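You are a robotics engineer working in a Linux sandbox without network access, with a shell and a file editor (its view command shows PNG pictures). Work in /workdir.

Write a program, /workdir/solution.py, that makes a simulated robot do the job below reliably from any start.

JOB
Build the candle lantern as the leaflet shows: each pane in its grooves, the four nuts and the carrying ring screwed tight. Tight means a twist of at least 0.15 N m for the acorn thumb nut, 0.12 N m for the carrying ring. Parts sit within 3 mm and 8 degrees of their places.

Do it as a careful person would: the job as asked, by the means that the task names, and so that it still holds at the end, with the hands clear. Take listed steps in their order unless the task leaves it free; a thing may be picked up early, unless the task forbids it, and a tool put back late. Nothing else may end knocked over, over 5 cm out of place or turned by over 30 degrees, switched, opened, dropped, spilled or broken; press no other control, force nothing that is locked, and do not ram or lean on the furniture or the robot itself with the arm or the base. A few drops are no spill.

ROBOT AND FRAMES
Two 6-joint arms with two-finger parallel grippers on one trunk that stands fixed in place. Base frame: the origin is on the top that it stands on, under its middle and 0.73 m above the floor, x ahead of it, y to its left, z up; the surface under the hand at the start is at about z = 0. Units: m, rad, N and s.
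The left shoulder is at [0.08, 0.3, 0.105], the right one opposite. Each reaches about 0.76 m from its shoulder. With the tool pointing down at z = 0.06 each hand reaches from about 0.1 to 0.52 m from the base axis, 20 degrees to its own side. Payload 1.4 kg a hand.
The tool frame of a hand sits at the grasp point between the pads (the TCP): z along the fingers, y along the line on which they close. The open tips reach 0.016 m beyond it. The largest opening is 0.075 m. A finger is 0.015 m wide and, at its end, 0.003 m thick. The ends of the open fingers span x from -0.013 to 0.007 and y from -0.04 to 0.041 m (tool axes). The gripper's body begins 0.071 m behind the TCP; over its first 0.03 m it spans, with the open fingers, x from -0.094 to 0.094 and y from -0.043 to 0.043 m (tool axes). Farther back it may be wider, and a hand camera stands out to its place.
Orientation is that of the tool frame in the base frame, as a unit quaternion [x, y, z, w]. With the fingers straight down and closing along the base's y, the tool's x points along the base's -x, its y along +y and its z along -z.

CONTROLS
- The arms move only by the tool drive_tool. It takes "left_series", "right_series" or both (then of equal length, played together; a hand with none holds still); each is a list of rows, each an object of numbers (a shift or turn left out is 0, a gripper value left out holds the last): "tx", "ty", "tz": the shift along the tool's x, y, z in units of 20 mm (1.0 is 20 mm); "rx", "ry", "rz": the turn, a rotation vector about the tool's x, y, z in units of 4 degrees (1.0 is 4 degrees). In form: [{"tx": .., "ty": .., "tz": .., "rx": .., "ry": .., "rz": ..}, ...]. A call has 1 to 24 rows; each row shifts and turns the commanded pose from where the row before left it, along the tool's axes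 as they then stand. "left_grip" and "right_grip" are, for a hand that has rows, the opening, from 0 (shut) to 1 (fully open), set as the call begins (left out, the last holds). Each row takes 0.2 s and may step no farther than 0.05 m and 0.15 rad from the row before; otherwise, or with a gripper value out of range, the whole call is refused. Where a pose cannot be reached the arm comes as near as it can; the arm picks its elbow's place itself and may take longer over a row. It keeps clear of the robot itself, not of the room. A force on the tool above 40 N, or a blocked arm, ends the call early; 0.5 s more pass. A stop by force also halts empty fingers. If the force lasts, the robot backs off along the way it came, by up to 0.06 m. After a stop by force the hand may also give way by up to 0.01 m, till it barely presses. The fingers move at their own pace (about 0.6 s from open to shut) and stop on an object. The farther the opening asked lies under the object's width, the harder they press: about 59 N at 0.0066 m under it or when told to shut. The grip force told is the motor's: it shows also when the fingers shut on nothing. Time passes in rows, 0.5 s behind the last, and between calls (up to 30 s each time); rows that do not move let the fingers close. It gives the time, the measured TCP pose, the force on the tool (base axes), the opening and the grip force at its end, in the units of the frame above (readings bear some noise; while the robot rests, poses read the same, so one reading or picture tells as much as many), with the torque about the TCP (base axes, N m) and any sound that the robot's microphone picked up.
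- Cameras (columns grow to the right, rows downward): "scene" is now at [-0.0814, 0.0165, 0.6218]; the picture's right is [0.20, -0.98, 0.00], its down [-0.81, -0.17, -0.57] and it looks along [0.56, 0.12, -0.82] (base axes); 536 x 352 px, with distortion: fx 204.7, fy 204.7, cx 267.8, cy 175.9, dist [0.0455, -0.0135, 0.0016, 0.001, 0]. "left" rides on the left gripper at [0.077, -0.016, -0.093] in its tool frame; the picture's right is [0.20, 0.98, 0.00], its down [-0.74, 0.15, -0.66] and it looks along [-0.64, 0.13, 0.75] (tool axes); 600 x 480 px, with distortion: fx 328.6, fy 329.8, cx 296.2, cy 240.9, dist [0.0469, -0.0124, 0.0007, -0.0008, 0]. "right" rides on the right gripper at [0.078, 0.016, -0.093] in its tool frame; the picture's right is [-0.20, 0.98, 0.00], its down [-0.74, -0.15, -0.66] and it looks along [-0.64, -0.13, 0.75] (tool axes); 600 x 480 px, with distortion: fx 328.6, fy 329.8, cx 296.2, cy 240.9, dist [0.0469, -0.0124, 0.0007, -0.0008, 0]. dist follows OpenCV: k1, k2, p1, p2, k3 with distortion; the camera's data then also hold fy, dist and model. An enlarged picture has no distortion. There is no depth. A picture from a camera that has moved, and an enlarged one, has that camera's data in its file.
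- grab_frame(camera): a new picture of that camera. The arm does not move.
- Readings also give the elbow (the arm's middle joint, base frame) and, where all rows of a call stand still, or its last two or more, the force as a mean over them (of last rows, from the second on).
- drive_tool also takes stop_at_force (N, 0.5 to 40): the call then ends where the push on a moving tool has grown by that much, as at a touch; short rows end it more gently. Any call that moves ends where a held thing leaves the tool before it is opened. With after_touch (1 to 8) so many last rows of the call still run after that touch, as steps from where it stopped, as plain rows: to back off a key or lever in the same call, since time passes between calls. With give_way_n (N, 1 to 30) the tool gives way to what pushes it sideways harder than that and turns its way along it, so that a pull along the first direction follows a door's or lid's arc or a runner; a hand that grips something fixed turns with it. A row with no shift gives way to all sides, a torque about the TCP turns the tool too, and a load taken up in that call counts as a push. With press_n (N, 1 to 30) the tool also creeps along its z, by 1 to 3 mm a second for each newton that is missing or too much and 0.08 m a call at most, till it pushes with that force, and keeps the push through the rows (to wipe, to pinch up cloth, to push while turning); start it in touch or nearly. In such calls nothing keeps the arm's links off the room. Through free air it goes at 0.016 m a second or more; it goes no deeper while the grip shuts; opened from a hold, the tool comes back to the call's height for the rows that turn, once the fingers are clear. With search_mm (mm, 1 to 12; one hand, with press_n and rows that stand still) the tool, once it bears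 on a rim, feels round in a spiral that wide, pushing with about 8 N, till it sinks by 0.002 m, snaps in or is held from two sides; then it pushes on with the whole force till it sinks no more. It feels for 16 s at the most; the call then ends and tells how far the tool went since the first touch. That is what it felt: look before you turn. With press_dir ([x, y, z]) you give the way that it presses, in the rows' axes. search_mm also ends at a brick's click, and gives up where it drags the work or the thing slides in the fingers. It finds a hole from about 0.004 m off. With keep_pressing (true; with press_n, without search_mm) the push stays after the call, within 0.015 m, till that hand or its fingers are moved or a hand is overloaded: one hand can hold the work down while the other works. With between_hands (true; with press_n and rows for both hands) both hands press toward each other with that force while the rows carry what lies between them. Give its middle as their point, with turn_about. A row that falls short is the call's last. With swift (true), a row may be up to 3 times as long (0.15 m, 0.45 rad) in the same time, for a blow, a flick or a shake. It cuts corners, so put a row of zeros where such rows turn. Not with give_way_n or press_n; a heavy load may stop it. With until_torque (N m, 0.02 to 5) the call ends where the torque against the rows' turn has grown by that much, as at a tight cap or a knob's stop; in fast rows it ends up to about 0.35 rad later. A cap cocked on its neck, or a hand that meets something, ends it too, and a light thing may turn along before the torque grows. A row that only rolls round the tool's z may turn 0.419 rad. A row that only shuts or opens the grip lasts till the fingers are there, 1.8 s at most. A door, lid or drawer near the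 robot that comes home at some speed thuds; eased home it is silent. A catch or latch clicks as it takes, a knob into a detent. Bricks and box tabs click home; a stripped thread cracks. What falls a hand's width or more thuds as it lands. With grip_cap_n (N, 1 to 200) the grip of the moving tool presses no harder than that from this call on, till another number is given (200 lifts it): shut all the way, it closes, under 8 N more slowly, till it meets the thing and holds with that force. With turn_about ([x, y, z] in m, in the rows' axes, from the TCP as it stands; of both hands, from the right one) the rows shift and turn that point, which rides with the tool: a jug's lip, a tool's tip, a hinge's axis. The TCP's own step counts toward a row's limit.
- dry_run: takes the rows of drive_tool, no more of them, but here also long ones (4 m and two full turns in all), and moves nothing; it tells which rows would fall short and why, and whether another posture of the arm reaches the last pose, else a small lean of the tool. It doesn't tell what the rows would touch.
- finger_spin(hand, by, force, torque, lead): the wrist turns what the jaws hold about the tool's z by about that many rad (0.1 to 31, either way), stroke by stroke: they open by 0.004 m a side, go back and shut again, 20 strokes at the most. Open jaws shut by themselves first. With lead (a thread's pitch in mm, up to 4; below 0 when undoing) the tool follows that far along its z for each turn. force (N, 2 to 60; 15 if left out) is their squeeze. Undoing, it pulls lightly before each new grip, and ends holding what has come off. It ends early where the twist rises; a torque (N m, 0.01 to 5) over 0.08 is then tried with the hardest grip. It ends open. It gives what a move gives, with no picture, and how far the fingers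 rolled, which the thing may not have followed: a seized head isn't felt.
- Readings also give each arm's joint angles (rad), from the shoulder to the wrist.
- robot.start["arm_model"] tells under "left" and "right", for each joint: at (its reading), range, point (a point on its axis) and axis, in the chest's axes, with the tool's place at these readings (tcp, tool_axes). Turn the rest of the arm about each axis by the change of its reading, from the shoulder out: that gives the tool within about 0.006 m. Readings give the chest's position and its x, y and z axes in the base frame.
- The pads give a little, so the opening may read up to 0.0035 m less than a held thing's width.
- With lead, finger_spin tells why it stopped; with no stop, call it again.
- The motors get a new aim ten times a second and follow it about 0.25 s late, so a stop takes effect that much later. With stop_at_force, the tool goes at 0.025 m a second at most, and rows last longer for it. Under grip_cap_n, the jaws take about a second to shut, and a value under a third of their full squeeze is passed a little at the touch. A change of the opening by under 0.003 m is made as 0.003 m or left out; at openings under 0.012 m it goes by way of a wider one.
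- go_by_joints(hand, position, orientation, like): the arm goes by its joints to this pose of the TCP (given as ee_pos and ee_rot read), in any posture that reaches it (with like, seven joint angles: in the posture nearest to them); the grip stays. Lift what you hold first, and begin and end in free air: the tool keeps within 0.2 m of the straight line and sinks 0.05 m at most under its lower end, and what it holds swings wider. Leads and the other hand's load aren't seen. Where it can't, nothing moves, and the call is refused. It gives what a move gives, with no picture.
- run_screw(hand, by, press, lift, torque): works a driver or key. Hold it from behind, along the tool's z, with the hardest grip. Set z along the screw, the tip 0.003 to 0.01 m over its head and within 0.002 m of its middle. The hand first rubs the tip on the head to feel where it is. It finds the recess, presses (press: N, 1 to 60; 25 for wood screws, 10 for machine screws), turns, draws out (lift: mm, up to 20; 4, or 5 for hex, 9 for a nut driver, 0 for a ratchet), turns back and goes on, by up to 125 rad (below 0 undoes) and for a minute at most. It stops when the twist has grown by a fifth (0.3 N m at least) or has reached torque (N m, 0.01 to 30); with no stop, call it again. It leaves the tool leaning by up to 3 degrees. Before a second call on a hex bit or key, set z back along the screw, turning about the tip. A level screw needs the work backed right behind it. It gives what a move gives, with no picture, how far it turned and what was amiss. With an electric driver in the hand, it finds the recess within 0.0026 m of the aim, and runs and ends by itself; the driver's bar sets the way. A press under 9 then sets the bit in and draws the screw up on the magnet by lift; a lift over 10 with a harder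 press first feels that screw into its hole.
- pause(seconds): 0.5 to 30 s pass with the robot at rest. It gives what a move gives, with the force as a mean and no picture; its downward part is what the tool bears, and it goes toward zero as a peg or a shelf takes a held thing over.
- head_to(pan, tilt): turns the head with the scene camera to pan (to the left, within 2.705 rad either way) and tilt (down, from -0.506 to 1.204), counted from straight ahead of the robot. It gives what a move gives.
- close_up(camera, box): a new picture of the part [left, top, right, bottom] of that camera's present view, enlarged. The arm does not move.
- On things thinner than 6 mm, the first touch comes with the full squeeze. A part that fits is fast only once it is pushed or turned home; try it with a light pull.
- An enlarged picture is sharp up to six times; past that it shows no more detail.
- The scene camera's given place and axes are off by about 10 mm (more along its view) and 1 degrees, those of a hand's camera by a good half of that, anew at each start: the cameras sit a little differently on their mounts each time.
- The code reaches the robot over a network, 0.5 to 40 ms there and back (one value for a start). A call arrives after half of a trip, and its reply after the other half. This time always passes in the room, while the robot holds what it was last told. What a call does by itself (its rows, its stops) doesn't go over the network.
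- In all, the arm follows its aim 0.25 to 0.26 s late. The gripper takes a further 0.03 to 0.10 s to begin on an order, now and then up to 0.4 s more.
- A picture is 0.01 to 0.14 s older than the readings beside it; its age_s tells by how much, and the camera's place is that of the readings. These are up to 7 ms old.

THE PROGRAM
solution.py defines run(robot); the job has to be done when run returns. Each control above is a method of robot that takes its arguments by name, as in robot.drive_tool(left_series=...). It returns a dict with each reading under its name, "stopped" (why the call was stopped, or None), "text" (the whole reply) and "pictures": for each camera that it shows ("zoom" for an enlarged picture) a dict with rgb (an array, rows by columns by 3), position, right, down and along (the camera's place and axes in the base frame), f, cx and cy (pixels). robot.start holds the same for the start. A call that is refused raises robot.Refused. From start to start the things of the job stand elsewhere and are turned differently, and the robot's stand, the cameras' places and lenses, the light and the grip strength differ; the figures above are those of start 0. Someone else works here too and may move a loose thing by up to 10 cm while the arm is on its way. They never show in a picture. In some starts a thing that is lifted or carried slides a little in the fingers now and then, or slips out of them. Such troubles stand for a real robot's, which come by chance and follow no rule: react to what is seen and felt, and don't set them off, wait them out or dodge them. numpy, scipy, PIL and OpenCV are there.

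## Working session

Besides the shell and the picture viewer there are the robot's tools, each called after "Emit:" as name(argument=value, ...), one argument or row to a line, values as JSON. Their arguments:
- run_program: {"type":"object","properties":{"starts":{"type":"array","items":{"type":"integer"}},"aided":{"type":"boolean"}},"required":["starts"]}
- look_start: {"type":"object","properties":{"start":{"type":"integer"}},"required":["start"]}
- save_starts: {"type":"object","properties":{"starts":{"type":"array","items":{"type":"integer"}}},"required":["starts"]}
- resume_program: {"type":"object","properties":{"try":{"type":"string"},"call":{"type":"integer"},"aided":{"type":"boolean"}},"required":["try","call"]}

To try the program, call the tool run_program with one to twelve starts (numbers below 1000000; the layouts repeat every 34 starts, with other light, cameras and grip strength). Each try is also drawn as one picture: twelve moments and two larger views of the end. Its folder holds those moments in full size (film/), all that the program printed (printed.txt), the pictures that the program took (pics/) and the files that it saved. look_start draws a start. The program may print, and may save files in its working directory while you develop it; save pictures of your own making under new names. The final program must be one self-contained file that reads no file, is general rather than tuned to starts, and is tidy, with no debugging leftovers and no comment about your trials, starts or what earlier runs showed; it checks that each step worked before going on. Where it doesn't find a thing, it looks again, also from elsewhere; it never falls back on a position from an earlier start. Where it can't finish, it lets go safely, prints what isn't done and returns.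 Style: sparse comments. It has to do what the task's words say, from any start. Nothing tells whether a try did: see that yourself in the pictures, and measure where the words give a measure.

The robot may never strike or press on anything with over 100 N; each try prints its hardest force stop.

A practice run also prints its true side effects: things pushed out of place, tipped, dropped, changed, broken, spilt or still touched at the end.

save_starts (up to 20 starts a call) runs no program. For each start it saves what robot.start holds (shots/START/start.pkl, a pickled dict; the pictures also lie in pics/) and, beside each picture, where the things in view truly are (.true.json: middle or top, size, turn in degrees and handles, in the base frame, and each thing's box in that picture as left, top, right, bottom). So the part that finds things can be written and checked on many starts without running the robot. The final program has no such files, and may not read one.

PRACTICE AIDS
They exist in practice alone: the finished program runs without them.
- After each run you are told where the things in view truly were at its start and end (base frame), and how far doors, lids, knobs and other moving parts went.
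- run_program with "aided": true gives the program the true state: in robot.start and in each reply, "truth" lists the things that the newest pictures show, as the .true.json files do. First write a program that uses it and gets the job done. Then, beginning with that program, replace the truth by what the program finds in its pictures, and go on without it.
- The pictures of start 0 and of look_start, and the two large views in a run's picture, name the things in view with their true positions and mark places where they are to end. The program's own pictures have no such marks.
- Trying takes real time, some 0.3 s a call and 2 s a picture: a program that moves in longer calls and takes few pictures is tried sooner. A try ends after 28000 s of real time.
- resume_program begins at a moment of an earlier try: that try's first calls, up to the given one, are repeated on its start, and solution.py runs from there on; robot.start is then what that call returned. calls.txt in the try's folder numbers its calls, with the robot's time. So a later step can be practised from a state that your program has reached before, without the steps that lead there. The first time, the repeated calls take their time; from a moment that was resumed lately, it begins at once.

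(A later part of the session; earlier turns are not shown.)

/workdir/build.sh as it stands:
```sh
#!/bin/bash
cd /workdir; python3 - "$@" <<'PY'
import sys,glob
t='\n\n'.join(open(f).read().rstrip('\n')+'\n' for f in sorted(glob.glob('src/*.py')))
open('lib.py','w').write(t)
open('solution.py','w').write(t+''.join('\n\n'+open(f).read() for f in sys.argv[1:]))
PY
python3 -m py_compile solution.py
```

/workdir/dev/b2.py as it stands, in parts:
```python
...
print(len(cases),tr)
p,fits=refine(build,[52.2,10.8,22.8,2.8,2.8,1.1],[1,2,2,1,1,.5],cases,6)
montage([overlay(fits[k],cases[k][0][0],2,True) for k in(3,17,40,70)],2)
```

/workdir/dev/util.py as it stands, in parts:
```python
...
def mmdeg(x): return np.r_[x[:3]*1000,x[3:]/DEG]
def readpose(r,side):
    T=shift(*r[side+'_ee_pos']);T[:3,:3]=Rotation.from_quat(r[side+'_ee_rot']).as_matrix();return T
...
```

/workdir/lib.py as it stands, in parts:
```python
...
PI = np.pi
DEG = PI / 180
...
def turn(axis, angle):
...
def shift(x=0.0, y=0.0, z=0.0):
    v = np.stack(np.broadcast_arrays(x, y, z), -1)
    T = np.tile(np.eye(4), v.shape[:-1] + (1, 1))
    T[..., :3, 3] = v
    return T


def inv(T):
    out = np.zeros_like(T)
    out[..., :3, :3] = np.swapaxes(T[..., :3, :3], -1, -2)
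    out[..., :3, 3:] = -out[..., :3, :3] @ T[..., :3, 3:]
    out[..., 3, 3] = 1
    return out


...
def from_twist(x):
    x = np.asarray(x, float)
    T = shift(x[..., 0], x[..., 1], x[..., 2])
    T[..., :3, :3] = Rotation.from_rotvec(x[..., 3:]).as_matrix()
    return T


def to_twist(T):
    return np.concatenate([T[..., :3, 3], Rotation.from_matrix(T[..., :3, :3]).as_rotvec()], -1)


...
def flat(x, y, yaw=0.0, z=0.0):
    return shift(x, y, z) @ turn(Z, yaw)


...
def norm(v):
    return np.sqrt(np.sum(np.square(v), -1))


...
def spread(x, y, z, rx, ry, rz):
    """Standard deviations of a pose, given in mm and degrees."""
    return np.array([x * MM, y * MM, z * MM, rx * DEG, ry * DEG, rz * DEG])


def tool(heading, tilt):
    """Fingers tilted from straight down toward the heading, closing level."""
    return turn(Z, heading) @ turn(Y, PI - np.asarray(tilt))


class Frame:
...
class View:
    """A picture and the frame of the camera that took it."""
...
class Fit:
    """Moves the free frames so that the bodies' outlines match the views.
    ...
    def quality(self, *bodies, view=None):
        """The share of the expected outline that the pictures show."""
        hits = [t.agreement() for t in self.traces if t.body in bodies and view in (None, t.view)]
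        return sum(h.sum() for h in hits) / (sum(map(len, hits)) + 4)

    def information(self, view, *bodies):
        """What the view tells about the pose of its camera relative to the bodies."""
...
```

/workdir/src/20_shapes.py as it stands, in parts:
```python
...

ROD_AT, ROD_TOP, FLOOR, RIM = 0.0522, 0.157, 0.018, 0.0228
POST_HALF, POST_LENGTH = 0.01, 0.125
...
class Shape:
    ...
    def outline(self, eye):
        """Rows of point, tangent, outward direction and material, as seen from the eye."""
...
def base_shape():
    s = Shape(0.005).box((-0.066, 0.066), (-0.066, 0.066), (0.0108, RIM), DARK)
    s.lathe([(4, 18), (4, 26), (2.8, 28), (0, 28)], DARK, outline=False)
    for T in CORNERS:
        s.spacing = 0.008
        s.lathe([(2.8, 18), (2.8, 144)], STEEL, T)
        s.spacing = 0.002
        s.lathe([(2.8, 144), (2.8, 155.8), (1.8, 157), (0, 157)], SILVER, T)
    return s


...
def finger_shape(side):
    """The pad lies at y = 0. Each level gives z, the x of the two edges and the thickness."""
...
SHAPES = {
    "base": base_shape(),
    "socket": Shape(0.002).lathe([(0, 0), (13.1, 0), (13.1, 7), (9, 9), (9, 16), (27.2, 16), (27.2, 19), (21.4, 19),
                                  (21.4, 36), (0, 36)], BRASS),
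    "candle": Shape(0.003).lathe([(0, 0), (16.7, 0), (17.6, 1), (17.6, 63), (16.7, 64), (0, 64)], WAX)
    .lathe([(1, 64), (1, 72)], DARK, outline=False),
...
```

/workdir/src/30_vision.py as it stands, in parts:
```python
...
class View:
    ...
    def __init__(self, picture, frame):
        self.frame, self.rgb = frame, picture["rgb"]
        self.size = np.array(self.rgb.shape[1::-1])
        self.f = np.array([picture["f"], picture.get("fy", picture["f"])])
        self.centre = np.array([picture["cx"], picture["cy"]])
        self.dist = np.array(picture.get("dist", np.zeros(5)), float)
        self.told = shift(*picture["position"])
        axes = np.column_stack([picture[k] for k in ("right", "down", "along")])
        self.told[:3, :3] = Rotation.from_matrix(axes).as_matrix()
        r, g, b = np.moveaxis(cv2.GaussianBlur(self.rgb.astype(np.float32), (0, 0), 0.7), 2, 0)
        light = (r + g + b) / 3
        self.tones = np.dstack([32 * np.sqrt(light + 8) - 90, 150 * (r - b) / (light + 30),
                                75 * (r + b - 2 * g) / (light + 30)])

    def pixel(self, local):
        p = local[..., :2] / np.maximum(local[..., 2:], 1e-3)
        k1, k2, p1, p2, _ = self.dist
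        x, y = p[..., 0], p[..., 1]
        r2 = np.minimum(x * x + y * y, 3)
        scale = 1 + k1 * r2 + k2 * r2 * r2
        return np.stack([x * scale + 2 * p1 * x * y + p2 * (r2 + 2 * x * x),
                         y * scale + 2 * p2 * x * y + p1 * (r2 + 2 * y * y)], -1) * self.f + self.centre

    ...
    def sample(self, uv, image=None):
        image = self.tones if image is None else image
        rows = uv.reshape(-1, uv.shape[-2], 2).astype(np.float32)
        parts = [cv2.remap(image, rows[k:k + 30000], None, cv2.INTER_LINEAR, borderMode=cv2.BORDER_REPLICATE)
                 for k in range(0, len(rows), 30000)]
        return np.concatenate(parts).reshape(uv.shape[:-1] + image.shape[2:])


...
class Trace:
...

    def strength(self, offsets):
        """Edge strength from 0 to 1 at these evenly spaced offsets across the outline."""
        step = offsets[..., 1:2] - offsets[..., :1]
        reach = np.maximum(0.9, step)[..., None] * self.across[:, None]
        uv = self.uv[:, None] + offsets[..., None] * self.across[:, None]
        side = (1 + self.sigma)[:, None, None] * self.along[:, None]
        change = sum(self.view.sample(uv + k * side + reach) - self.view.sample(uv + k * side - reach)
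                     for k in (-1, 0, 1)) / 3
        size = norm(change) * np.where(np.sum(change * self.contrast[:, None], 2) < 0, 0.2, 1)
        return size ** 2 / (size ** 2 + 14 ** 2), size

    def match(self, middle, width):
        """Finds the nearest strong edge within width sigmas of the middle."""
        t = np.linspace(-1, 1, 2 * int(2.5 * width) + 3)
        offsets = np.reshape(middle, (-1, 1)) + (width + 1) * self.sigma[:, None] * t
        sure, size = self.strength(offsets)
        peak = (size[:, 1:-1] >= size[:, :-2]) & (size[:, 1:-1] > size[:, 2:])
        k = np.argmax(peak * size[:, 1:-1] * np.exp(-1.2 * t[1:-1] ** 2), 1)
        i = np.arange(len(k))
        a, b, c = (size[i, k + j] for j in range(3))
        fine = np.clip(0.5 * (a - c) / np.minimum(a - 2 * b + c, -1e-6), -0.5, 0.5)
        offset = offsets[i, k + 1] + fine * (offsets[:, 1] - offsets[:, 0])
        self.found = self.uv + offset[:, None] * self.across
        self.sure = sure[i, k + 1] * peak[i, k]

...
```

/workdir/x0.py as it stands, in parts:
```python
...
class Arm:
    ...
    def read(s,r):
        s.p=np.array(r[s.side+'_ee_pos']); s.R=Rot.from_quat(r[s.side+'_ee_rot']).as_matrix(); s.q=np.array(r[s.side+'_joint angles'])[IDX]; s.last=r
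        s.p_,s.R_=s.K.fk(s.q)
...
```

View /tmp/a.png

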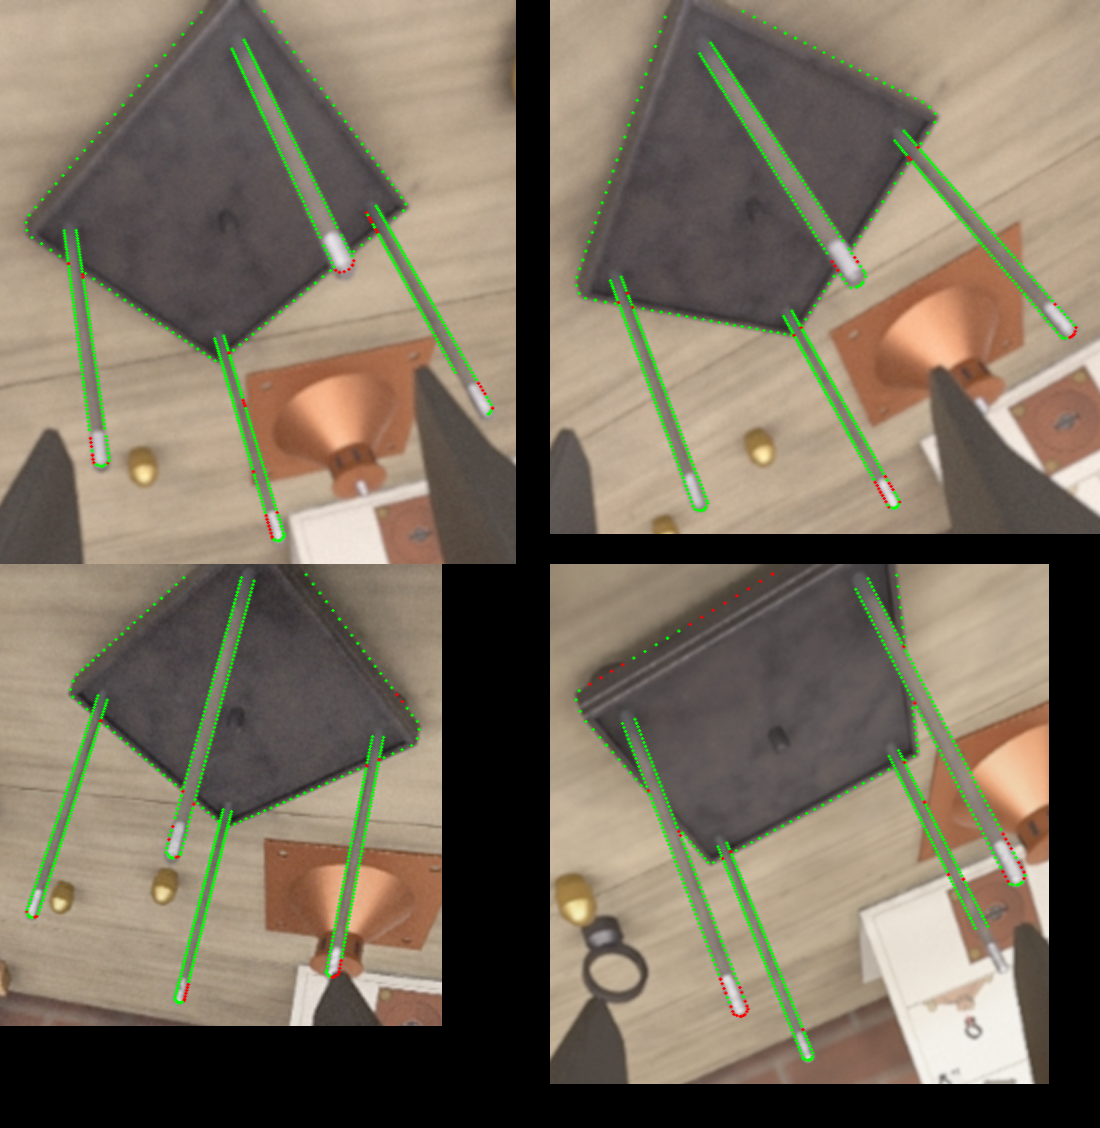

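```bash
cd /workdir; python3 - <<'EOF'
s=open('src/20_shapes.py').read()
s=s.replace("ROD_AT, ROD_TOP, FLOOR, RIM = 0.0522, 0.157, 0.018, 0.0228","ROD_AT, ROD_TOP, FLOOR, RIM = 0.0525, 0.157, 0.018, 0.022")
s=s.replace("(0.0108, RIM)","(0.01, RIM)").replace("[(2.8, 18), (2.8, 144)]","[(2.75, 18), (2.75, 144)]").replace("[(2.8, 144), (2.8, 155.8), (1.8, 157), (0, 157)]","[(2.8, 144), (2.8, 155.6), (1.4, 157), (0, 157)]")
open('src/20_shapes.py','w').write(s)
open('src/35_kin.py','w').write('''# -------------------------------------------------------------- kinematics

JOINT_AXES = Z, Y, Y, Y, X, Z
LINKS = shift(0.02), shift(z=0.2641), shift(-0.06, 0, 0.245), shift(z=0.0741), np.eye(4), shift(0.044, 0, 0.1662)
SHOULDER = {side: shift(0.06, 0.3 * side, 0.105) for side in (1, -1)}
LIMITS = {side: np.array([sorted((-3.019 * side, 2.583 * side)), (-1.536, 2.059), (0.035, 3.054), (-1.536, 1.536),
                          (-1.536, 1.536), (-2.059, 2.059)]).T for side in (1, -1)}


def chain(side, q):
    """The frames of the six joints and of the tool."""
    T, frames = SHOULDER[side], []
    for k, (axis, link) in enumerate(zip(JOINT_AXES, LINKS)):
        frames.append(T @ turn(axis, q[..., k]))
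        T = frames[-1] @ link
    return frames + [T]


def joints_for(side, T):
    """Joint angles for tool poses; a pose beyond reach gets a stretched elbow."""
    wrist = (T @ inv(LINKS[5]))[..., :3, 3] - SHOULDER[side][:3, 3]
    q1 = np.arctan2(wrist[..., 1], wrist[..., 0])
    M = turn(Z, -q1) @ T
    pitch = (np.arctan2(M[..., 0, 2], M[..., 2, 2]) + 1) % (2 * PI) - 1
    out = np.hypot(wrist[..., 0], wrist[..., 1]) - 0.02 - 0.0741 * np.sin(pitch)
    up = wrist[..., 2] - 0.0741 * np.cos(pitch)
    a, b = 0.2641, np.hypot(0.06, 0.245)
    bend = np.arccos(np.clip((out ** 2 + up ** 2 - a * a - b * b) / (2 * a * b), -1, 1))
    q2 = np.arctan2(out, up) - np.arctan2(b * np.sin(bend), a + b * np.cos(bend))
    q3 = bend + np.arctan2(0.06, 0.245)
    return np.stack([q1, q2, q3, pitch - q2 - q3, -np.arcsin(np.clip(M[..., 1, 2], -1, 1)),
                     np.arctan2(M[..., 1, 0], M[..., 1, 1])], -1)


def slack(side, q):
    """How far the joints are from their limits and the elbow from being stretched."""
    low, high = LIMITS[side]
    return np.minimum(np.minimum(q - low, high - q).min(-1), q[..., 2] - 0.6)
''')
EOF
./build.sh; cd dev; cat > c1.py <<'EOF'
from util import *
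for s in range(0,20,3):
    st=pickle.load(open(f'/workdir/shots/{s}/start.pkl','rb'))
    for side,sg in(('left',1),('right',-1)):
        th=np.array(st[side+'_joint angles'])[[0,1,3,4,5,6]];q=th*[-sg,1,1,1,1,-sg];q[4]=(th[4]-PI/2)*-sg
        T=readpose(st,side);print(s,mmdeg(to_twist(inv(chain(sg,q)[-1])@T)),(joints_for(sg,T)-q)/DEG,st['chest position'],mmdeg(to_twist(inv(T)@View(st['pictures'][side],None).told)))
print({k:v for k,v in st.items() if 'left' in k},{k:(v.tolist() if hasattr(v,'tolist') else v) for k,v in st['pictures']['left'].items() if k!='rgb'})
out=[];FS={s:finger_shape(s) for s in(1,-1)}
for d in('006_start6','006_start1'):
    L,st=pickle.load(open(f'/workdir/runs/{d}/log.pkl','rb'));O,_=pickle.load(open(f'/workdir/runs/{d}/poses.pkl','rb'))
    tr=[t for l in L for t in(l['truth'] or []) if 'base' in t['name']][0]
    for o in O:
        if o['tag']!='cal' or o['Q']<0.6: continue
        l=[l for l in L if l['tag']=='cal' and l['cam']==o['cam'] and np.allclose(l['q'],o['q'])][0]
        cam=Frame('c',o['Ttrue']);v=View(l['pic'],cam);b=Frame('base',flat(*tr['centre'][:2],tr['yaw']*DEG),None,SHAPES['base'])
        M=inv(readpose(st,o['cam']))@View(st['pictures'][o['cam']],None).told
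        hand=Frame('h',inv(M),cam);oth=[Frame('f',shift(0,s*l['gap']/2),hand,FS[s]) for s in(1,-1)]
        f0=Fit([v],[oth],{hand:spread(5,5,5,.6,.6,.6)})
        f=Fit([v],[[b]],{cam:spread(5,5,5,2,2,2)},oth)
        out.append(dict(d=d,sg=1 if o['cam']=='left' else -1,told=v.told,M=M,cam=cam.pose,A=f.information(v,b),Q=f.quality(b),Mf=inv(hand.T),Af=f0.information(v,*oth),Qf=f0.quality(*oth),base=b.pose))
pickle.dump(out,open('/tmp/cal.pkl','wb'))
EOF
python3 c1.py
```

```text
0 [ 0.11 -0.25 -0.16  0.01 -0.02  0.11] [-0.05 -0.05  0.03 -0.01  0.01  0.07] [0.0001, -0.0001, 0.1049] [ 77.62 -16.62 -93.68 -34.46 -27.94  74.7 ]
0 [-0.03  0.23 -0.28 -0.01 -0.08  0.  ] [ 0.03 -0.07  0.02 -0.03 -0.01  0.03] [0.0001, -0.0001, 0.1049] [ 78.16  16.51 -92.85 -29.48 -36.25  96.79]
3 [-0.02 -0.47  0.26  0.01  0.03 -0.  ] [-0.07  0.03  0.02 -0.02  0.01 -0.07] [-0.0002, -0.0001, 0.1049] [ 76.73 -15.23 -93.67 -34.23 -28.01  74.71]
3 [ 0.5  -0.17  0.23 -0.09  0.02  0.06] [-0.13  0.03  0.03  0.02 -0.05 -0.07] [-0.0002, -0.0001, 0.1049] [ 76.85  15.17 -93.02 -29.38 -36.33  96.77]
6 [-0.08 -0.15  0.07  0.01 -0.08  0.  ] [-0.02 -0.07  0.1  -0.11  0.01 -0.02] [0.0, -0.0, 0.105] [ 76.64 -16.57 -93.73 -34.31 -27.75  74.84]
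6 [-0.32  0.04 -0.29 -0.01 -0.2  -0.  ] [ 0.   -0.12  0.07 -0.15 -0.01  0.  ] [0.0, -0.0, 0.105] [ 78.36  15.61 -92.55 -29.34 -36.1   96.86]
9 [ 0.3  -0.33  0.19  0.01  0.15 -0.  ] [-0.04  0.07 -0.04  0.11  0.01 -0.04] [-0.0002, 0.0001, 0.1051] [ 78.12 -16.02 -93.38 -34.49 -28.02  74.78]
9 [-0.01  0.38 -0.29 -0.01 -0.08 -0.  ] [ 0.05 -0.07  0.02 -0.03 -0.01  0.05] [-0.0002, 0.0001, 0.1051] [ 76.68  16.68 -92.82 -29.6  -36.17  96.86]
12 [ 0.02 -0.44 -0.41  0.01 -0.08  0.  ] [-0.06 -0.08  0.   -0.01  0.01 -0.06] [-0.0, 0.0001, 0.105] [ 77.12 -16.62 -93.78 -34.3  -27.95  74.76]
12 [ 0.41  0.18  0.09  0.03 -0.04 -0.  ] [-0.03 -0.14  0.16 -0.08 -0.01 -0.03] [-0.0, 0.0001, 0.105] [ 77.88  15.99 -92.97 -29.44 -36.13  96.91]
15 [ 0.2  -0.48  0.06  0.01 -0.02  0.11] [-0.08 -0.07  0.11 -0.06  0.01  0.03] [0.0, -0.0, 0.1051] [ 77.36 -16.53 -93.78 -34.36 -28.01  74.7 ]
15 [ 0.24 -0.14  0.16 -0.07  0.05  0.06] [-0.06  0.07 -0.03  0.04 -0.01 -0.01] [0.0, -0.0, 0.1051] [ 77.9   16.39 -92.94 -29.5  -36.36  96.77]
18 [-0.11 -0.18 -0.59  0.01 -0.2   0.  ] [-0.02 -0.16  0.06 -0.1   0.01 -0.02] [0.0001, -0.0001, 0.105] [ 76.39 -15.68 -93.77 -34.31 -27.98  74.79]
18 [-0.04  0.29  0.01 -0.07 -0.12  0.  ] [-0.   -0.11  0.13 -0.12 -0.1  -0.  ] [0.0001, -0.0001, 0.105] [ 76.98  15.23 -92.73 -29.41 -36.28  96.84]
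{'left_ee_pos': [0.3984, 0.2982, 0.1312], 'left_ee_rot': [-0.002, 1.0, -0.001, 0.002], 'left_ft_force': [0.4, -0.6, 0.6], 'left_ft_torque': [-0.01, -0.01, -0.02], 'left_finger_gap': 0.075, 'left_finger_force': 0.1, 'left_joint angles': [0.003, 0.435, 0.0, 1.271, 1.435, 1.569, 0.007], 'left_elbow': [0.191, 0.299, 0.345]} {'position': [0.3217, 0.2824, 0.2247], 'right': [-0.2053, 0.9787, -0.0028], 'down': [0.7358, 0.1562, 0.659], 'along': [0.6453, 0.1331, -0.7522], 'f': 328.6, 'cx': 296.2, 'cy': 240.9, 'fy': 329.8, 'dist': [0.0469, -0.0124, 0.0007, -0.0008, 0.0], 'model': 'radial', 'age_s': 0.021}
```

```bash
cd /workdir/dev; cat > c2.py <<'EOF'
from util import *
from scipy.optimize import least_squares
out=pickle.load(open('/tmp/cal.pkl','rb'))
MASS=[(1,0.9,(0,0,.13)),(2,0.9,(-.05,0,.13)),(3,.4,(0,0,.05)),(4,.35,(0,0,.03)),(5,.7,(0,0,.07))]
def torque(sg,q):
    F=chain(sg,q);t=np.zeros(q.shape)
    for j,m,c in MASS:
        p=F[j][...,:3,:3]@np.array(c)+F[j][...,:3,3]
        for k in range(j+1): t[...,k]+=np.sum(np.cross(p-F[k][...,:3,3],[0,0,-9.8*m])*F[k][...,:3,JOINT_AXES[k]],-1)
    return t
def root(A):
    w,V=np.linalg.eigh(A);return (V*np.sqrt(np.maximum(w,0)))@V.T
for d in('006_start6','006_start1'):
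  for sg in(1,-1):
    D=[o for o in out if o['d']==d and o['sg']==sg and o['Q']>.7];M=D[0]['M']
    q=joints_for(sg,np.array([o['told'] for o in D])@inv(M));C=np.array([o['cam'] for o in D]);tq=torque(sg,q)
    dirn=np.sign(np.diff(q,axis=0,prepend=q[:1]))
    N=np.diag(spread(.3,.3,.3,.05,.05,.05)**2)
    W=np.array([root(np.linalg.inv(np.linalg.inv(o['A']+np.eye(6))+N)) for o in D]);Wf=root(np.linalg.inv(np.linalg.inv(D[0]['Af']+np.eye(6))+N));Mf=D[0]['Mf']
    print(d,sg,len(D),'fingers',mmdeg(to_twist(inv(M)@Mf)),'tq',tq.mean(0),tq.std(0))
    for name,sig in dict(plain=dict(),base=dict(b=spread(5,5,5,1,1,1)),sag=dict(s=np.array([1e-6,.005,.005,.03,.03,.03])),lash=dict(l=np.full(6,.01)),gain=dict(g=np.full(6,.02)),sgn=dict(n=np.full(6,.01)),sin=dict(c=np.full(6,.02),e=np.full(6,.02)),sagbase=dict(s=np.array([1e-6,.005,.005,.03,.03,.03]),b=spread(5,5,5,1,1,1))).items():
        S=dict(o=np.array([1,1,1,3,3,3])*DEG,m=spread(3.5,3.5,7,.6,.6,.6),w=spread(.5,.5,.3,.01,.01,.5));S.update(sig)
        def un(x): 
            P={k:np.zeros(6) for k in 'ombslgnwce'};P.update({k:x[6*i:6*i+6]*S[k] for i,k in enumerate(S)});return P
        def err(x):
            P=un(x);T=chain(sg,q+P['o']+P['s']*tq+P['l']*dirn+P['g']*(q-q.mean(0))+P['n']*np.tanh(tq/.05)+P['c']*np.sin(q)+P['e']*np.cos(q))[-1]
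            T=SHOULDER[sg]@from_twist(P['b'])@inv(SHOULDER[sg])@T@M@from_twist(P['m'])
            B=D[0]['base'];return to_twist(inv(B@from_twist(P['w'])@inv(B)@C)@T),to_twist(inv(Mf)@M@from_twist(P['m']))
        def res(x):
            e,ef=err(x);return np.r_[(W@e[...,None]).ravel(),Wf@ef,x]
        r=least_squares(res,np.zeros(6*len(S)),loss='soft_l1',f_scale=2);e,_=err(r.x);P=un(r.x)
        lev=e[:,:3]+np.cross(e[:,3:],[0,0,.2])
        print(f'  {name:8s} cost {r.cost:6.0f} lev {np.sqrt((lev**2).mean(0))*1000} rot {np.sqrt((e[:,3:]**2).mean(0))/DEG} off {P["o"]/DEG} mount {mmdeg(P["m"])}',{k:(mmdeg(P[k]) if k=='b' else P[k]/DEG) for k in sig})
EOF
python3 c2.py | sed 's/array//g; s/  */ /g'
```

```text
006_start6 1 23 fingers [-0.12 6.73 0.51 0.43 -0.58 -0.93] tq [0. 5.53 5.01 0.6 0.01 0. ] [0. 1.23 0.23 0.16 0.2 0. ]
 plain cost 139 lev [0.86 0.95 0.73] rot [0.25 0.25 0.16] off [-1.98 0.34 -0. -3.21 -2.42 -1.57] mount [-1.57 7.93 -4.6 0.16 -0.38 -0.29] {}
 base cost 91 lev [0.58 0.9 0.73] rot [0.24 0.19 0.12] off [-0.37 0.81 -0.05 -3.33 -2.28 -2.03] mount [-0.96 7.74 -3.55 0.25 -0.49 -0.46] {'b': ([-13.68, 2.52, 0.58, -0.02, -0.73, -0.37])}
 sag cost 124 lev [0.96 0.96 0.78] rot [0.25 0.25 0.16] off [-2.12 -0.81 0.4 -3.16 -2.46 -1.64] mount [-1.45 7.97 -5.21 0.09 -0.4 -0.32] {'s': ([-0. , 0.09, 0.06, -0.05, 0.74, 0. ])}
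 lash cost 126 lev [0.85 0.88 0.63] rot [0.24 0.21 0.18] off [-1.99 0.21 0.26 -3.39 -2.42 -1.62] mount [-1.65 8.22 -5. 0.18 -0.37 -0.28] {'l': ([-0.02, 0.05, 0.01, 0.01, -0. , -0.14])}
 gain cost 101 lev [0.92 0.94 0.69] rot [0.24 0.15 0.17] off [-2.13 -0.8 1.56 -3.7 -2.43 -1.63] mount [-1.67 8.72 -5.67 0.16 -0.36 -0.27] {'g': ([ 0.42, 0.56, -0.21, -0.02, 0.03, -0.12])}
 sgn cost 132 lev [0.85 0.99 0.8 ] rot [0.25 0.25 0.16] off [-2.03 0.16 -0.06 -2.86 -2.42 -1.58] mount [-1.43 7.27 -4.23 0.09 -0.4 -0.32] {'n': ([ 0. , 0.05, -0.02, -0.09, 0.12, 0. ])}
 sin cost 95 lev [0.88 0.92 0.69] rot [0.24 0.17 0.15] off [-1.26 0.21 1.31 -3.22 -1.68 -1.71] mount [-1.54 8.93 -5.66 0.18 -0.38 -0.3 ] {'c': ([ 1.09, 0.49, 0.38, -0.52, 0.07, -0.11]), 'e': ([ 0.06, -1.21, 0.32, -0.13, -0.83, 0.11])}
 sagbase cost 71 lev [0.59 0.85 0.63] rot [0.21 0.12 0.11] off [-0.4 0.64 -0.26 -3.28 -2.27 -2.06] mount [-1.09 5.59 -1.02 0.26 -0.46 -0.43] {'s': ([-0. , 0.09, 0.13, 0.33, 1.75, -0. ]), 'b': ([-12.54, 1.03, 1.49, -1. , -1.2 , -0.4 ])}
006_start6 -1 36 fingers [-0.41 2.57 -6.05 -0.2 0.19 -0.04] tq [0. 1.49 4.74 0.59 0.02 0. ] [0. 1.2 0.12 0.14 0.11 0. ]
 plain cost 168 lev [0.54 1.03 0.58] rot [0.34 0.2 0.19] off [-1.26 0.69 -0.57 1.41 -0.57 -0.89] mount [ 0.54 -2.9 -6.87 -1.06 -0.26 -0.35] {}
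 base cost 120 lev [0.41 0.96 0.58] rot [0.33 0.13 0.12] off [-0.16 1.21 -0.34 1.33 -0.78 -0.13] mount [-0.12 -1.44 -7.25 -0.87 -0.16 -0.15] {'b': ([ 4.67, -3.58, -1.55, -0.06, -1.18, -0.16])}
 sag cost 162 lev [0.51 1.02 0.58] rot [0.33 0.19 0.17] off [-1.23 0.57 -0.44 0.82 -0.53 -0.83] mount [ 0.68 -1.38 -8.31 -0.98 -0.28 -0.36] {'s': ([ 0. , 0. , 0.1 , 0.07, -0.93, 0. ])}
 lash cost 162 lev [0.51 1.02 0.56] rot [0.34 0.2 0.19] off [-1.27 0.7 -0.52 1.34 -0.58 -0.93] mount [ 0.51 -2.81 -7.09 -1.06 -0.26 -0.35] {'l': ([-0.04, 0.02, 0.02, 0.01, -0. , -0.08])}
 gain cost 143 lev [0.52 0.96 0.52] rot [0.33 0.17 0.13] off [-1.19 0.41 0.23 0.73 -0.54 -0.76] mount [ 0.66 -1.09 -8.45 -0.95 -0.31 -0.38] {'g': ([ 0.45, 0.61, 0.74, 0.56, 0.93, -0.04])}
 sgn cost 163 lev [0.55 1.04 0.51] rot [0.31 0.2 0.19] off [-1.31 0.48 -0.28 1.29 -0.59 -0.94] mount [ 0.6 -2.49 -7.35 -1.05 -0.25 -0.34] {'n': ([ 0. , 0.12, -0.09, 0.05, -0. , 0. ])}
 sin cost 133 lev [0.55 0.96 0.48] rot [0.33 0.15 0.12] off [-0.47 -0.9 -0.36 0.36 -1.52 -0.71] mount [ 0.78 -0.82 -8.77 -0.94 -0.3 -0.39] {'c': ([-0.15, -0.1 , 0.52, 0.35, 0.92, -0.07]), 'e': ([-0.86, 1.42, -0.83, -0.43, 1.03, -0.08])}
 sagbase cost 104 lev [0.4 0.91 0.49] rot [0.29 0.13 0.11] off [-0.16 1.07 -1.76 1.86 -0.82 -0.12] mount [-0.22 -0.96 -7.85 -0.87 -0.1 -0.09] {'s': ([-0. , 0.09, 0.3 , 0.01, 1.3 , 0. ]), 'b': ([ 7.63, -1.53, -3.51, 0.23, -1.68, -0.16])}
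006_start1 1 23 fingers [ 1.99 -1.35 -6.33 0.15 -0.14 -0.18] tq [ 0. 2.99 4.88 0.57 0.02 -0. ] [0. 1.16 0.15 0.12 0.13 0. ]
 plain cost 108 lev [0.57 0.75 0.92] rot [0.25 0.21 0.13] off [-0.8 -0.04 0.57 -1.15 -0.61 2.79] mount [ -0.21 -1.47 -10.01 -0.52 0.19 0.34] {}
 base cost 77 lev [0.49 0.78 0.7 ] rot [0.23 0.17 0.12] off [-0.29 0.63 -0.21 -0.93 -0.37 2.24] mount [ 0.07 -3. -7.66 -0.48 0.1 0.21] {'b': ([-3.9 , 4.32, 0.59, 0.32, -0.58, -0.29])}
 sag cost 98 lev [0.56 0.71 0.8 ] rot [0.25 0.19 0.13] off [-0.77 -0.62 0.59 -1.23 -0.58 2.85] mount [ -0.16 -1.18 -10.56 -0.53 0.19 0.34] {'s': ([0. , 0.1 , 0.05, 0.13, 0.28, 0. ])}
 lash cost 102 lev [0.48 0.79 0.89] rot [0.24 0.21 0.12] off [-0.8 -0.02 0.64 -1.24 -0.62 2.77] mount [ -0.16 -1.28 -10.5 -0.51 0.19 0.33] {'l': ([-0.08, 0.01, -0.01, -0.01, -0.02, -0.05])}
 gain cost 96 lev [0.55 0.71 0.85] rot [0.26 0.17 0.13] off [-0.77 -0.42 1.05 -1.26 -0.58 2.85] mount [ -0.23 -0.84 -10.69 -0.52 0.2 0.35] {'g': ([0.32, 0.77, 0.1 , 0.12, 0.12, 0.02])}
 sgn cost 95 lev [0.57 0.73 0.87] rot [0.24 0.19 0.11] off [-0.74 -0.49 0.55 -1.09 -0.57 2.87] mount [ -0.22 -1.26 -10.27 -0.52 0.18 0.34] {'n': ([-0. , 0.3 , 0.18, -0.04, 0.04, 0. ])}
 sin cost 91 lev [0.57 0.72 0.83] rot [0.25 0.16 0.11] off [-1.32 -1.33 -0.11 -0.92 -1.29 2.77] mount [ -0.36 -0.78 -10.68 -0.51 0.21 0.37] {'c': ([-0.23, 0.5 , 1.17, -0.3 , 0.18, 0.03]), 'e': ([ 0.69, 1.08, -0.27, -0.27, 0.78, 0.14])}
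 sagbase cost 74 lev [0.47 0.75 0.63] rot [0.23 0.15 0.12] off [-0.29 0.51 -0.96 -0.78 -0.36 2.24] mount [ 0.07 -3.27 -7.42 -0.47 0.11 0.22] {'s': ([ 0. , 0.05, 0.15, 0.1 , 0.47, -0. ]), 'b': ([-3.18, 3.44, 0.25, 0.13, -0.74, -0.29])}
006_start1 -1 36 fingers [-2.31 1.32 11.53 0.4 0.18 0.16] tq [ 0. 4.3 5. 0.6 0.01 -0. ] [0. 1.3 0.19 0.17 0.16 0. ]
 plain cost 140 lev [0.66 1.01 0.57] rot [0.26 0.2 0.13] off [-0.32 0.35 0.45 0.06 -0.57 -3.72] mount [-1.03 0.61 7.25 -0.14 -0.18 -0.24] {}
 base cost 105 lev [0.54 0.97 0.54] rot [0.25 0.13 0.09] off [-0.25 0.79 -0.19 0.53 -0.76 -3.16] mount [-1.94 0.86 7.44 -0.07 -0.03 -0.01] {'b': ([-0.49, 0.06, -2.9 , -0.12, -0.83, -0.25])}
 sag cost 137 lev [0.67 1.01 0.55] rot [0.26 0.2 0.13] off [-0.32 0.31 0.56 -0.08 -0.57 -3.73] mount [-1.07 0.57 7.26 -0.13 -0.18 -0.23] {'s': ([ 0. , 0.01, -0.02, 0.19, -0.14, 0. ])}
 lash cost 126 lev [0.59 0.99 0.56] rot [0.26 0.2 0.12] off [-0.29 0.46 0.36 0.05 -0.56 -3.68] mount [-1.05 0.6 7.13 -0.15 -0.2 -0.25] {'l': ([-0.04, 0. , 0.02, -0.01, 0.03, -0.01])}
 gain cost 136 lev [0.66 1. 0.5 ] rot [0.26 0.19 0.13] off [-0.33 0.32 0.46 0.03 -0.58 -3.7 ] mount [-1. 0.61 7.49 -0.09 -0.2 -0.26] {'g': ([0.21, 0.27, 0.31, 0.24, 0.25, 0.04])}
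 sgn cost 140 lev [0.66 1.01 0.58] rot [0.26 0.2 0.13] off [-0.32 0.27 0.33 0.08 -0.57 -3.71] mount [-1.02 0.56 7.3 -0.14 -0.18 -0.24] {'n': ([-0. , 0.09, 0.11, 0. , 0.01, 0. ])}
 sin cost 130 lev [0.64 1. 0.48] rot [0.26 0.21 0.1 ] off [-0.53 0.65 0.36 0.09 -0.98 -3.55] mount [-1.02 0.54 7.54 -0.1 -0.2 -0.25] {'c': ([0.32, 0.33, 0.09, 0.05, 0.27, 0.08]), 'e': ([-0.08, -0.3 , -0.32, -0.23, 0.43, -0.2 ])}
 sagbase cost 103 lev [0.54 0.96 0.51] rot [0.25 0.13 0.09] off [-0.26 0.7 -0.36 0.39 -0.76 -3.18] mount [-2. 0.52 7.83 -0.06 -0.02 0. ] {'s': ([ 0. , 0.02, 0.06, 0.13, 0.1 , -0. ]), 'b': ([-0.62, 0.04, -2.15, -0.07, -0.87, -0.26])}
```

```bash
cd /workdir/dev; python3 - <<'EOF'
s=open('c2.py').read()
a=s.index("for name,sig in dict(");b=s.index(".items():")
s=s[:a]+"for name,sig in dict(scale=dict(k=np.array([.02,0,0,0,0,0])),sagscale=dict(s=np.array([1e-6,.005,.005,.03,.03,.03]),k=np.array([.02,0,0,0,0,0])),all=dict(k=np.array([.02,0,0,0,0,0]),s=np.array([1e-6,.005,.005,.03,.03,.03]),b=spread(5,5,5,1,1,1)))"+s[b:]
s=s.replace("'ombslgnwce'","'ombslgnwcek'").replace("B=D[0]['base'];return","B=D[0]['base'];C=C0.copy();o=B[:3,3]+[0,0,.157*0];C[:,:3,3]=o+(C[:,:3,3]-o)*(1+P['k'][0]);return").replace("C=np.array([o['cam']","C0=np.array([o['cam']").replace("mmdeg(P[k]) if k=='b'","P[k][0]*100 if k=='k' else mmdeg(P[k]) if k=='b'")
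open('c3.py','w').write(s)
s=open('b2.py').read()
s=s.replace("if o['tag']!='cal' or o['Q']<0.6: continue","if o['tag']!='zoom': continue").replace("l['tag']=='cal'","l['tag']=='zoom'").replace("(3,17,40,70)","(0,3,7,12)")
open('b3.py','w').write(s)
EOF
python3 c3.py | sed 's/array//g; s/  */ /g'; python3 b3.py
```

```text
006_start6 1 23 fingers [-0.12 6.73 0.51 0.43 -0.58 -0.93] tq [0. 5.53 5.01 0.6 0.01 0. ] [0. 1.23 0.23 0.16 0.2 0. ]
 scale cost 137 lev [0.85 0.93 0.62] rot [0.25 0.25 0.16] off [-1.95 0.31 0.13 -3.31 -2.39 -1.56] mount [-1.6 6.89 -1.94 0.16 -0.38 -0.29] {'k': np.float64(-0.7846941577477858)}
 sagscale cost 121 lev [0.94 0.96 0.69] rot [0.25 0.26 0.17] off [-2.09 -0.83 0.72 -3.23 -2.43 -1.6 ] mount [-1.41 6.59 -1.87 0.07 -0.41 -0.33] {'s': ([ 0. , 0.08, 0.03, -0.07, 0.83, 0. ]), 'k': np.float64(-0.9760175499779372)}
 all cost 65 lev [0.52 0.82 0.58] rot [0.21 0.12 0.11] off [-0.4 0.59 -0.3 -2.96 -2.21 -2.09] mount [-1.11 4.28 3.4 0.24 -0.48 -0.44] {'k': np.float64(-1.5625793854602859), 's': ([-0. , 0.08, 0.11, 0.21, 1.81, -0. ]), 'b': ([-11.54, 0.39, -1.31, -0.95, -1.27, -0.4 ])}
006_start6 -1 36 fingers [-0.41 2.57 -6.05 -0.2 0.19 -0.04] tq [0. 1.49 4.74 0.59 0.02 0. ] [0. 1.2 0.12 0.14 0.11 0. ]
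 scale cost 168 lev [0.54 1.02 0.57] rot [0.34 0.2 0.19] off [-1.26 0.64 -0.43 1.33 -0.56 -0.89] mount [ 0.53 -3.08 -5.95 -1.06 -0.26 -0.34] {'k': np.float64(-0.3662641972211197)}
 sagscale cost 161 lev [0.52 1. 0.56] rot [0.34 0.19 0.17] off [-1.23 0.49 -0.3 0.67 -0.53 -0.82] mount [ 0.68 -1.66 -6.76 -0.98 -0.28 -0.36] {'s': ([ 0. , -0. , 0.12, 0.07, -0.96, 0. ]), 'k': np.float64(-0.626643750396975)}
 all cost 98 lev [0.43 0.82 0.47] rot [0.29 0.13 0.11] off [-0.14 0.53 -0.77 1.23 -0.82 -0.1 ] mount [-0.24 -1.2 -3.82 -0.87 -0.09 -0.08] {'k': np.float64(-1.9502512806584098), 's': ([-0. , 0.11, 0.34, 0.07, 1.39, 0. ]), 'b': ([ 9.17, -0.26, -3.34, 0.27, -1.75, -0.14])}
006_start1 1 23 fingers [ 1.99 -1.35 -6.33 0.15 -0.14 -0.18] tq [ 0. 2.99 4.88 0.57 0.02 -0. ] [0. 1.16 0.15 0.12 0.13 0. ]
 scale cost 100 lev [0.59 0.78 0.61] rot [0.25 0.21 0.13] off [-0.75 -0.33 1.23 -1.52 -0.61 2.79] mount [-0.31 -3.05 -4.06 -0.52 0.18 0.35] {'k': np.float64(-2.073976701612587)}
 sagscale cost 92 lev [0.57 0.74 0.58] rot [0.25 0.19 0.13] off [-0.74 -0.8 1.24 -1.53 -0.58 2.84] mount [-0.27 -2.74 -4.93 -0.53 0.18 0.35] {'s': ([-0. , 0.1 , 0.03, 0.1 , 0.28, 0. ]), 'k': np.float64(-1.8926997205203477)}
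 all cost 70 lev [0.51 0.71 0.47] rot [0.23 0.15 0.12] off [-0.29 0.23 -0.29 -0.97 -0.34 2.22] mount [-0.03 -4.05 -3.45 -0.48 0.1 0.22] {'k': np.float64(-1.547286310933441), 's': ([ 0. , 0.05, 0.13, 0.02, 0.59, -0. ]), 'b': ([-2.12, 2.55, -0.41, 0.09, -0.81, -0.29])}
006_start1 -1 36 fingers [-2.31 1.32 11.53 0.4 0.18 0.16] tq [ 0. 4.3 5. 0.6 0.01 -0. ] [0. 1.3 0.19 0.17 0.16 0. ]
 scale cost 135 lev [0.64 0.98 0.44] rot [0.26 0.2 0.13] off [-0.33 0.27 0.7 -0.1 -0.57 -3.73] mount [-1.09 -0.38 10.19 -0.15 -0.18 -0.24] {'k': np.float64(-1.0264000265833684)}
 sagscale cost 132 lev [0.64 0.99 0.45] rot [0.26 0.2 0.13] off [-0.32 0.24 0.91 -0.23 -0.58 -3.74] mount [-1.12 -0.37 10.04 -0.14 -0.18 -0.23] {'s': ([ 0. , 0.01, -0.04, 0.19, -0.11, 0. ]), 'k': np.float64(-0.9699348574438561)}
 all cost 98 lev [0.51 0.91 0.42] rot [0.25 0.13 0.09] off [-0.26 0.51 0.01 0.32 -0.76 -3.19] mount [-2.1 -0.17 10.46 -0.07 -0.01 0.01] {'k': np.float64(-1.0654543345386427), 's': ([-0. , 0.03, 0.04, 0.1 , 0.16, -0. ]), 'b': ([-0.11, 0.92, -2.9 , -0.06, -0.88, -0.26])}
20 {'name': 'lantern base', 'centre': [0.298, 0.041, 0.079], 'size': [0.132, 0.132, 0.157], 'yaw': -86.0, 'tilt': 0, 'foot_top_z': [0.0, 0.157]}
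0 0.89 0.86 [52.21 10.98 23.07  2.79  2.9   0.98]
1 0.9 0.86 [52.22 10.91 23.04  2.79  2.95  0.92]
2 0.9 0.86 [52.22 10.83 22.97  2.79  2.96  0.89]
3 0.9 0.86 [52.21 10.66 22.73  2.79  2.98  0.96]
4 0.9 0.86 [52.2  10.41 22.45  2.79  2.98  1.05]
5 0.89 0.85 [52.2  10.25 22.28  2.79  2.98  1.11]
sd [0.03 0.41 0.4  0.01 0.04 0.37]
```

```bash
cd /workdir; python3 - <<'EOF'
s=open('src/30_vision.py').read()
a=s.index("        light = (r + g + b) / 3");b=s.index("    def pixel")
s=s[:a]+"        self.tones = np.dstack([(r + g + b) / 3, r - b, (r + b) / 2 - g])\n\n"+s[b:]
a=s.index("    def strength");b=s.index("    def match")
s=s[:a]+'''    def strength(self, offsets, one_edge=False):
        """Edge strength from 0 to 1 at these evenly spaced offsets across the outline."""
        step = offsets[..., 1:2] - offsets[..., :1]
        reach = np.maximum(0.9, step)[..., None] * self.across[:, None]
        uv = self.uv[:, None] + offsets[..., None] * self.across[:, None]
        side = (1 + self.sigma)[:, None, None] * self.along[:, None]
        outer, inner = (sum(self.view.sample(uv + k * side + r) for k in (-1, 0, 1)) / 3 for r in (reach, -reach))
        change, mean = outer - inner, (outer + inner) / 2
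        if one_edge:
            mean = mean.mean(1, keepdims=True)
        level = mean[..., :1] + 30
        change[..., 1:] = 150 / level * (change[..., 1:] - change[..., :1] * mean[..., 1:] / level)
        change[..., :1] *= 16 / np.sqrt(level - 22)
        size = norm(change) * np.where(np.sum(change * self.contrast[:, None], 2) < 0, 0.2, 1)
        return size ** 2 / (size ** 2 + 14 ** 2), size

'''+s[b:]
s=s.replace("sure, size = self.strength(offsets)","sure, size = self.strength(offsets, one_edge=True)")
open('src/30_vision.py','w').write(s)
EOF
./build.sh; cd dev; sed -i 's/\[52.2,10.8,22.8,2.8,2.8,1.1\],\[1,2,2,1,1,.5\],cases,6/[52.2,10.,22.,2.8,2.9,1.1],[1,2,2,1,1,.5],cases,4/' b2.py b3.py; python3 b2.py | tail -2; python3 b3.py | tail -2
```

```text
3 0.9 0.76 [52.3   9.83 21.94  2.73  2.79  1.3 ]
sd [0.03 0.22 0.16 0.01 0.03 0.18]
3 0.9 0.83 [52.17 10.07 22.14  2.8   2.97  1.22]
sd [0.03 0.4  0.38 0.01 0.04 0.37]
```

```bash
cd /workdir; cp src/30_vision.py /tmp/30_old.py; python3 - <<'EOF'
s=open('src/30_vision.py').read()
s=s.replace("cv2.GaussianBlur(self.rgb.astype(np.float32), (0, 0), 0.7)","cv2.GaussianBlur(self.rgb.astype(np.float32) ** 2, (0, 0), 0.7)")
a=s.index("        level = mean[..., :1] + 30");b=s.index("        size = norm(change)")
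s=s[:a]+'''        level = mean[..., :1] + 900
        change[..., 1:] = 70 / level * (change[..., 1:] - change[..., :1] * mean[..., 1:] / level)
        change[..., :1] *= 8 / level ** 0.75
'''+s[b:]
open('src/30_vision.py','w').write(s)
EOF
./build.sh; cd dev; python3 b2.py | tail -2; python3 b3.py | tail -2
```

```text
3 0.88 0.73 [52.17 10.1  22.53  2.75  2.74  1.18]
sd [0.03 0.22 0.16 0.01 0.03 0.18]
3 0.88 0.82 [52.13 10.16 22.24  2.8   2.97  1.24]
sd [0.03 0.4  0.38 0.01 0.04 0.36]
```

```bash
cd /workdir; grep -n "\*\* 2, (0, 0)" src/30_vision.py; sed -i 's/ROD_AT, ROD_TOP, FLOOR, RIM = 0.0525,/ROD_AT, ROD_TOP, FLOOR, RIM = 0.052,/; s/Shape(0.005).box((-0.066, 0.066), (-0.066, 0.066), (0.01, RIM), DARK)/Shape(0.005).box((-0.0658, 0.0658), (-0.0658, 0.0658), (0.01, RIM), DARK)/; s/\[(2.8, 144), (2.8, 155.6), (1.4, 157), (0, 157)\]/[(2.95, 144), (2.95, 155.8), (1.75, 157), (0, 157)]/' src/20_shapes.py; ./build.sh; cd dev; python3 f2.py | tail -11; python3 c1.py >/dev/null; python3 c3.py | sed 's/array//g; s/  */ /g' | grep -v "^ scale\|sagscale"
```

```text
22:        r, g, b = np.moveaxis(cv2.GaussianBlur(self.rgb.astype(np.float32) ** 2, (0, 0), 0.7), 2, 0)
16 0.94 0.28 [-0.99  1.31  0.01  0.14  0.03 -0.04] [3.   3.29 6.46 0.38 0.43 0.43]
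17 0.94 0.28 [-0.99  1.3   0.01  0.14  0.03 -0.04] [3.   3.28 6.46 0.38 0.43 0.44]
[[ 16.01   4.82  -5.78   2.32]
 [ 14.     5.72  -7.82   2.6 ]
 [  6.     5.85 -15.31   3.93]
 [ -4.     5.96 -22.89   5.61]
 [-12.     6.12 -28.05   6.84]
 [-24.     6.27 -36.61  11.4 ]] 0.3292051765654128
[ 0.5   7.14  0.33  0.53 -0.84 -0.83] [-0.83  2.75 -6.32 -0.28  0.34 -0.21]
[0.91 0.93 0.96 0.88 0.96 0.93 0.92 0.9  0.82 0.97 0.97 0.92 0.95 0.97 0.97 0.97 0.93 0.93 0.87 0.96 0.96 0.97 0.96 0.97 0.8  0.97 0.95 0.97 0.97 0.96 0.94 0.97 0.97 0.96 0.95 0.97 0.95 0.97 0.97
 0.9  0.9  0.97 0.95 0.97 0.86 0.93 0.9  0.97]
006_start6 1 23 fingers [-0.08 6.8 0.13 0.28 -0.62 -0.97] tq [0. 5.53 5.01 0.6 0.01 0. ] [0. 1.23 0.23 0.16 0.2 0. ]
 all cost 58 lev [0.52 0.7 0.53] rot [0.15 0.11 0.07] off [-0.39 0.58 -0.51 -3.02 -2.24 -2.15] mount [-1.12 4.34 4.23 0.42 -0.49 -0.45] {'k': np.float64(-0.4705243707947052), 's': ([ 0. , 0.04, 0.07, 0.41, 1.64, -0. ]), 'b': ([-12.91, 2.24, 2.77, -0.27, -0.93, -0.39])}
006_start6 -1 36 fingers [-0.24 2.83 -6.55 -0.29 0.12 -0.09] tq [0. 1.49 4.74 0.59 0.02 0. ] [0. 1.2 0.12 0.14 0.11 0. ]
 all cost 76 lev [0.48 0.48 0.41] rot [0.15 0.12 0.08] off [-0.12 0.46 -1.05 1.44 -0.86 0. ] mount [ 0.04 -0.15 -4.52 -0.7 -0.12 -0.11] {'k': np.float64(-0.7160765826489237), 's': ([-0. , 0.08, 0.35, -0.07, 1.28, -0. ]), 'b': ([ 9.38, -0.73, -2.6 , -0.04, -1.48, -0.12])}
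006_start1 1 23 fingers [ 1.96 -1.12 -6.75 0.05 -0.14 -0.27] tq [ 0. 2.99 4.88 0.57 0.02 -0. ] [0. 1.16 0.15 0.12 0.13 0. ]
 all cost 68 lev [0.5 0.75 0.41] rot [0.21 0.14 0.11] off [-0.26 0.14 -0.6 -0.86 -0.36 2.28] mount [ 0.7 -2.94 -4.12 -0.29 0.01 0.08] {'k': np.float64(-0.3169853541754088), 's': ([ 0. , 0.01, 0.12, -0.06, 0.12, -0. ]), 'b': ([-3.3 , 3.28, 1.18, 0.74, -0.42, -0.26])}
006_start1 -1 36 fingers [-2.46 1.38 11.05 0.19 0.26 0.2 ] tq [ 0. 4.3 5. 0.6 0.01 -0. ] [0. 1.3 0.19 0.17 0.16 0. ]
 all cost 72 lev [0.49 0.62 0.37] rot [0.17 0.1 0.07] off [-0.24 0.36 -0.4 0.46 -0.79 -3.07] mount [-2.29 -0.14 11.25 0.1 0.03 0.06] {'k': np.float64(-0.024717553065186613), 's': ([-0. , 0.03, 0.06, 0.21, 0.39, -0. ]), 'b': ([-0.08, 0.28, -0.11, -0.5 , -0.72, -0.24])}
```

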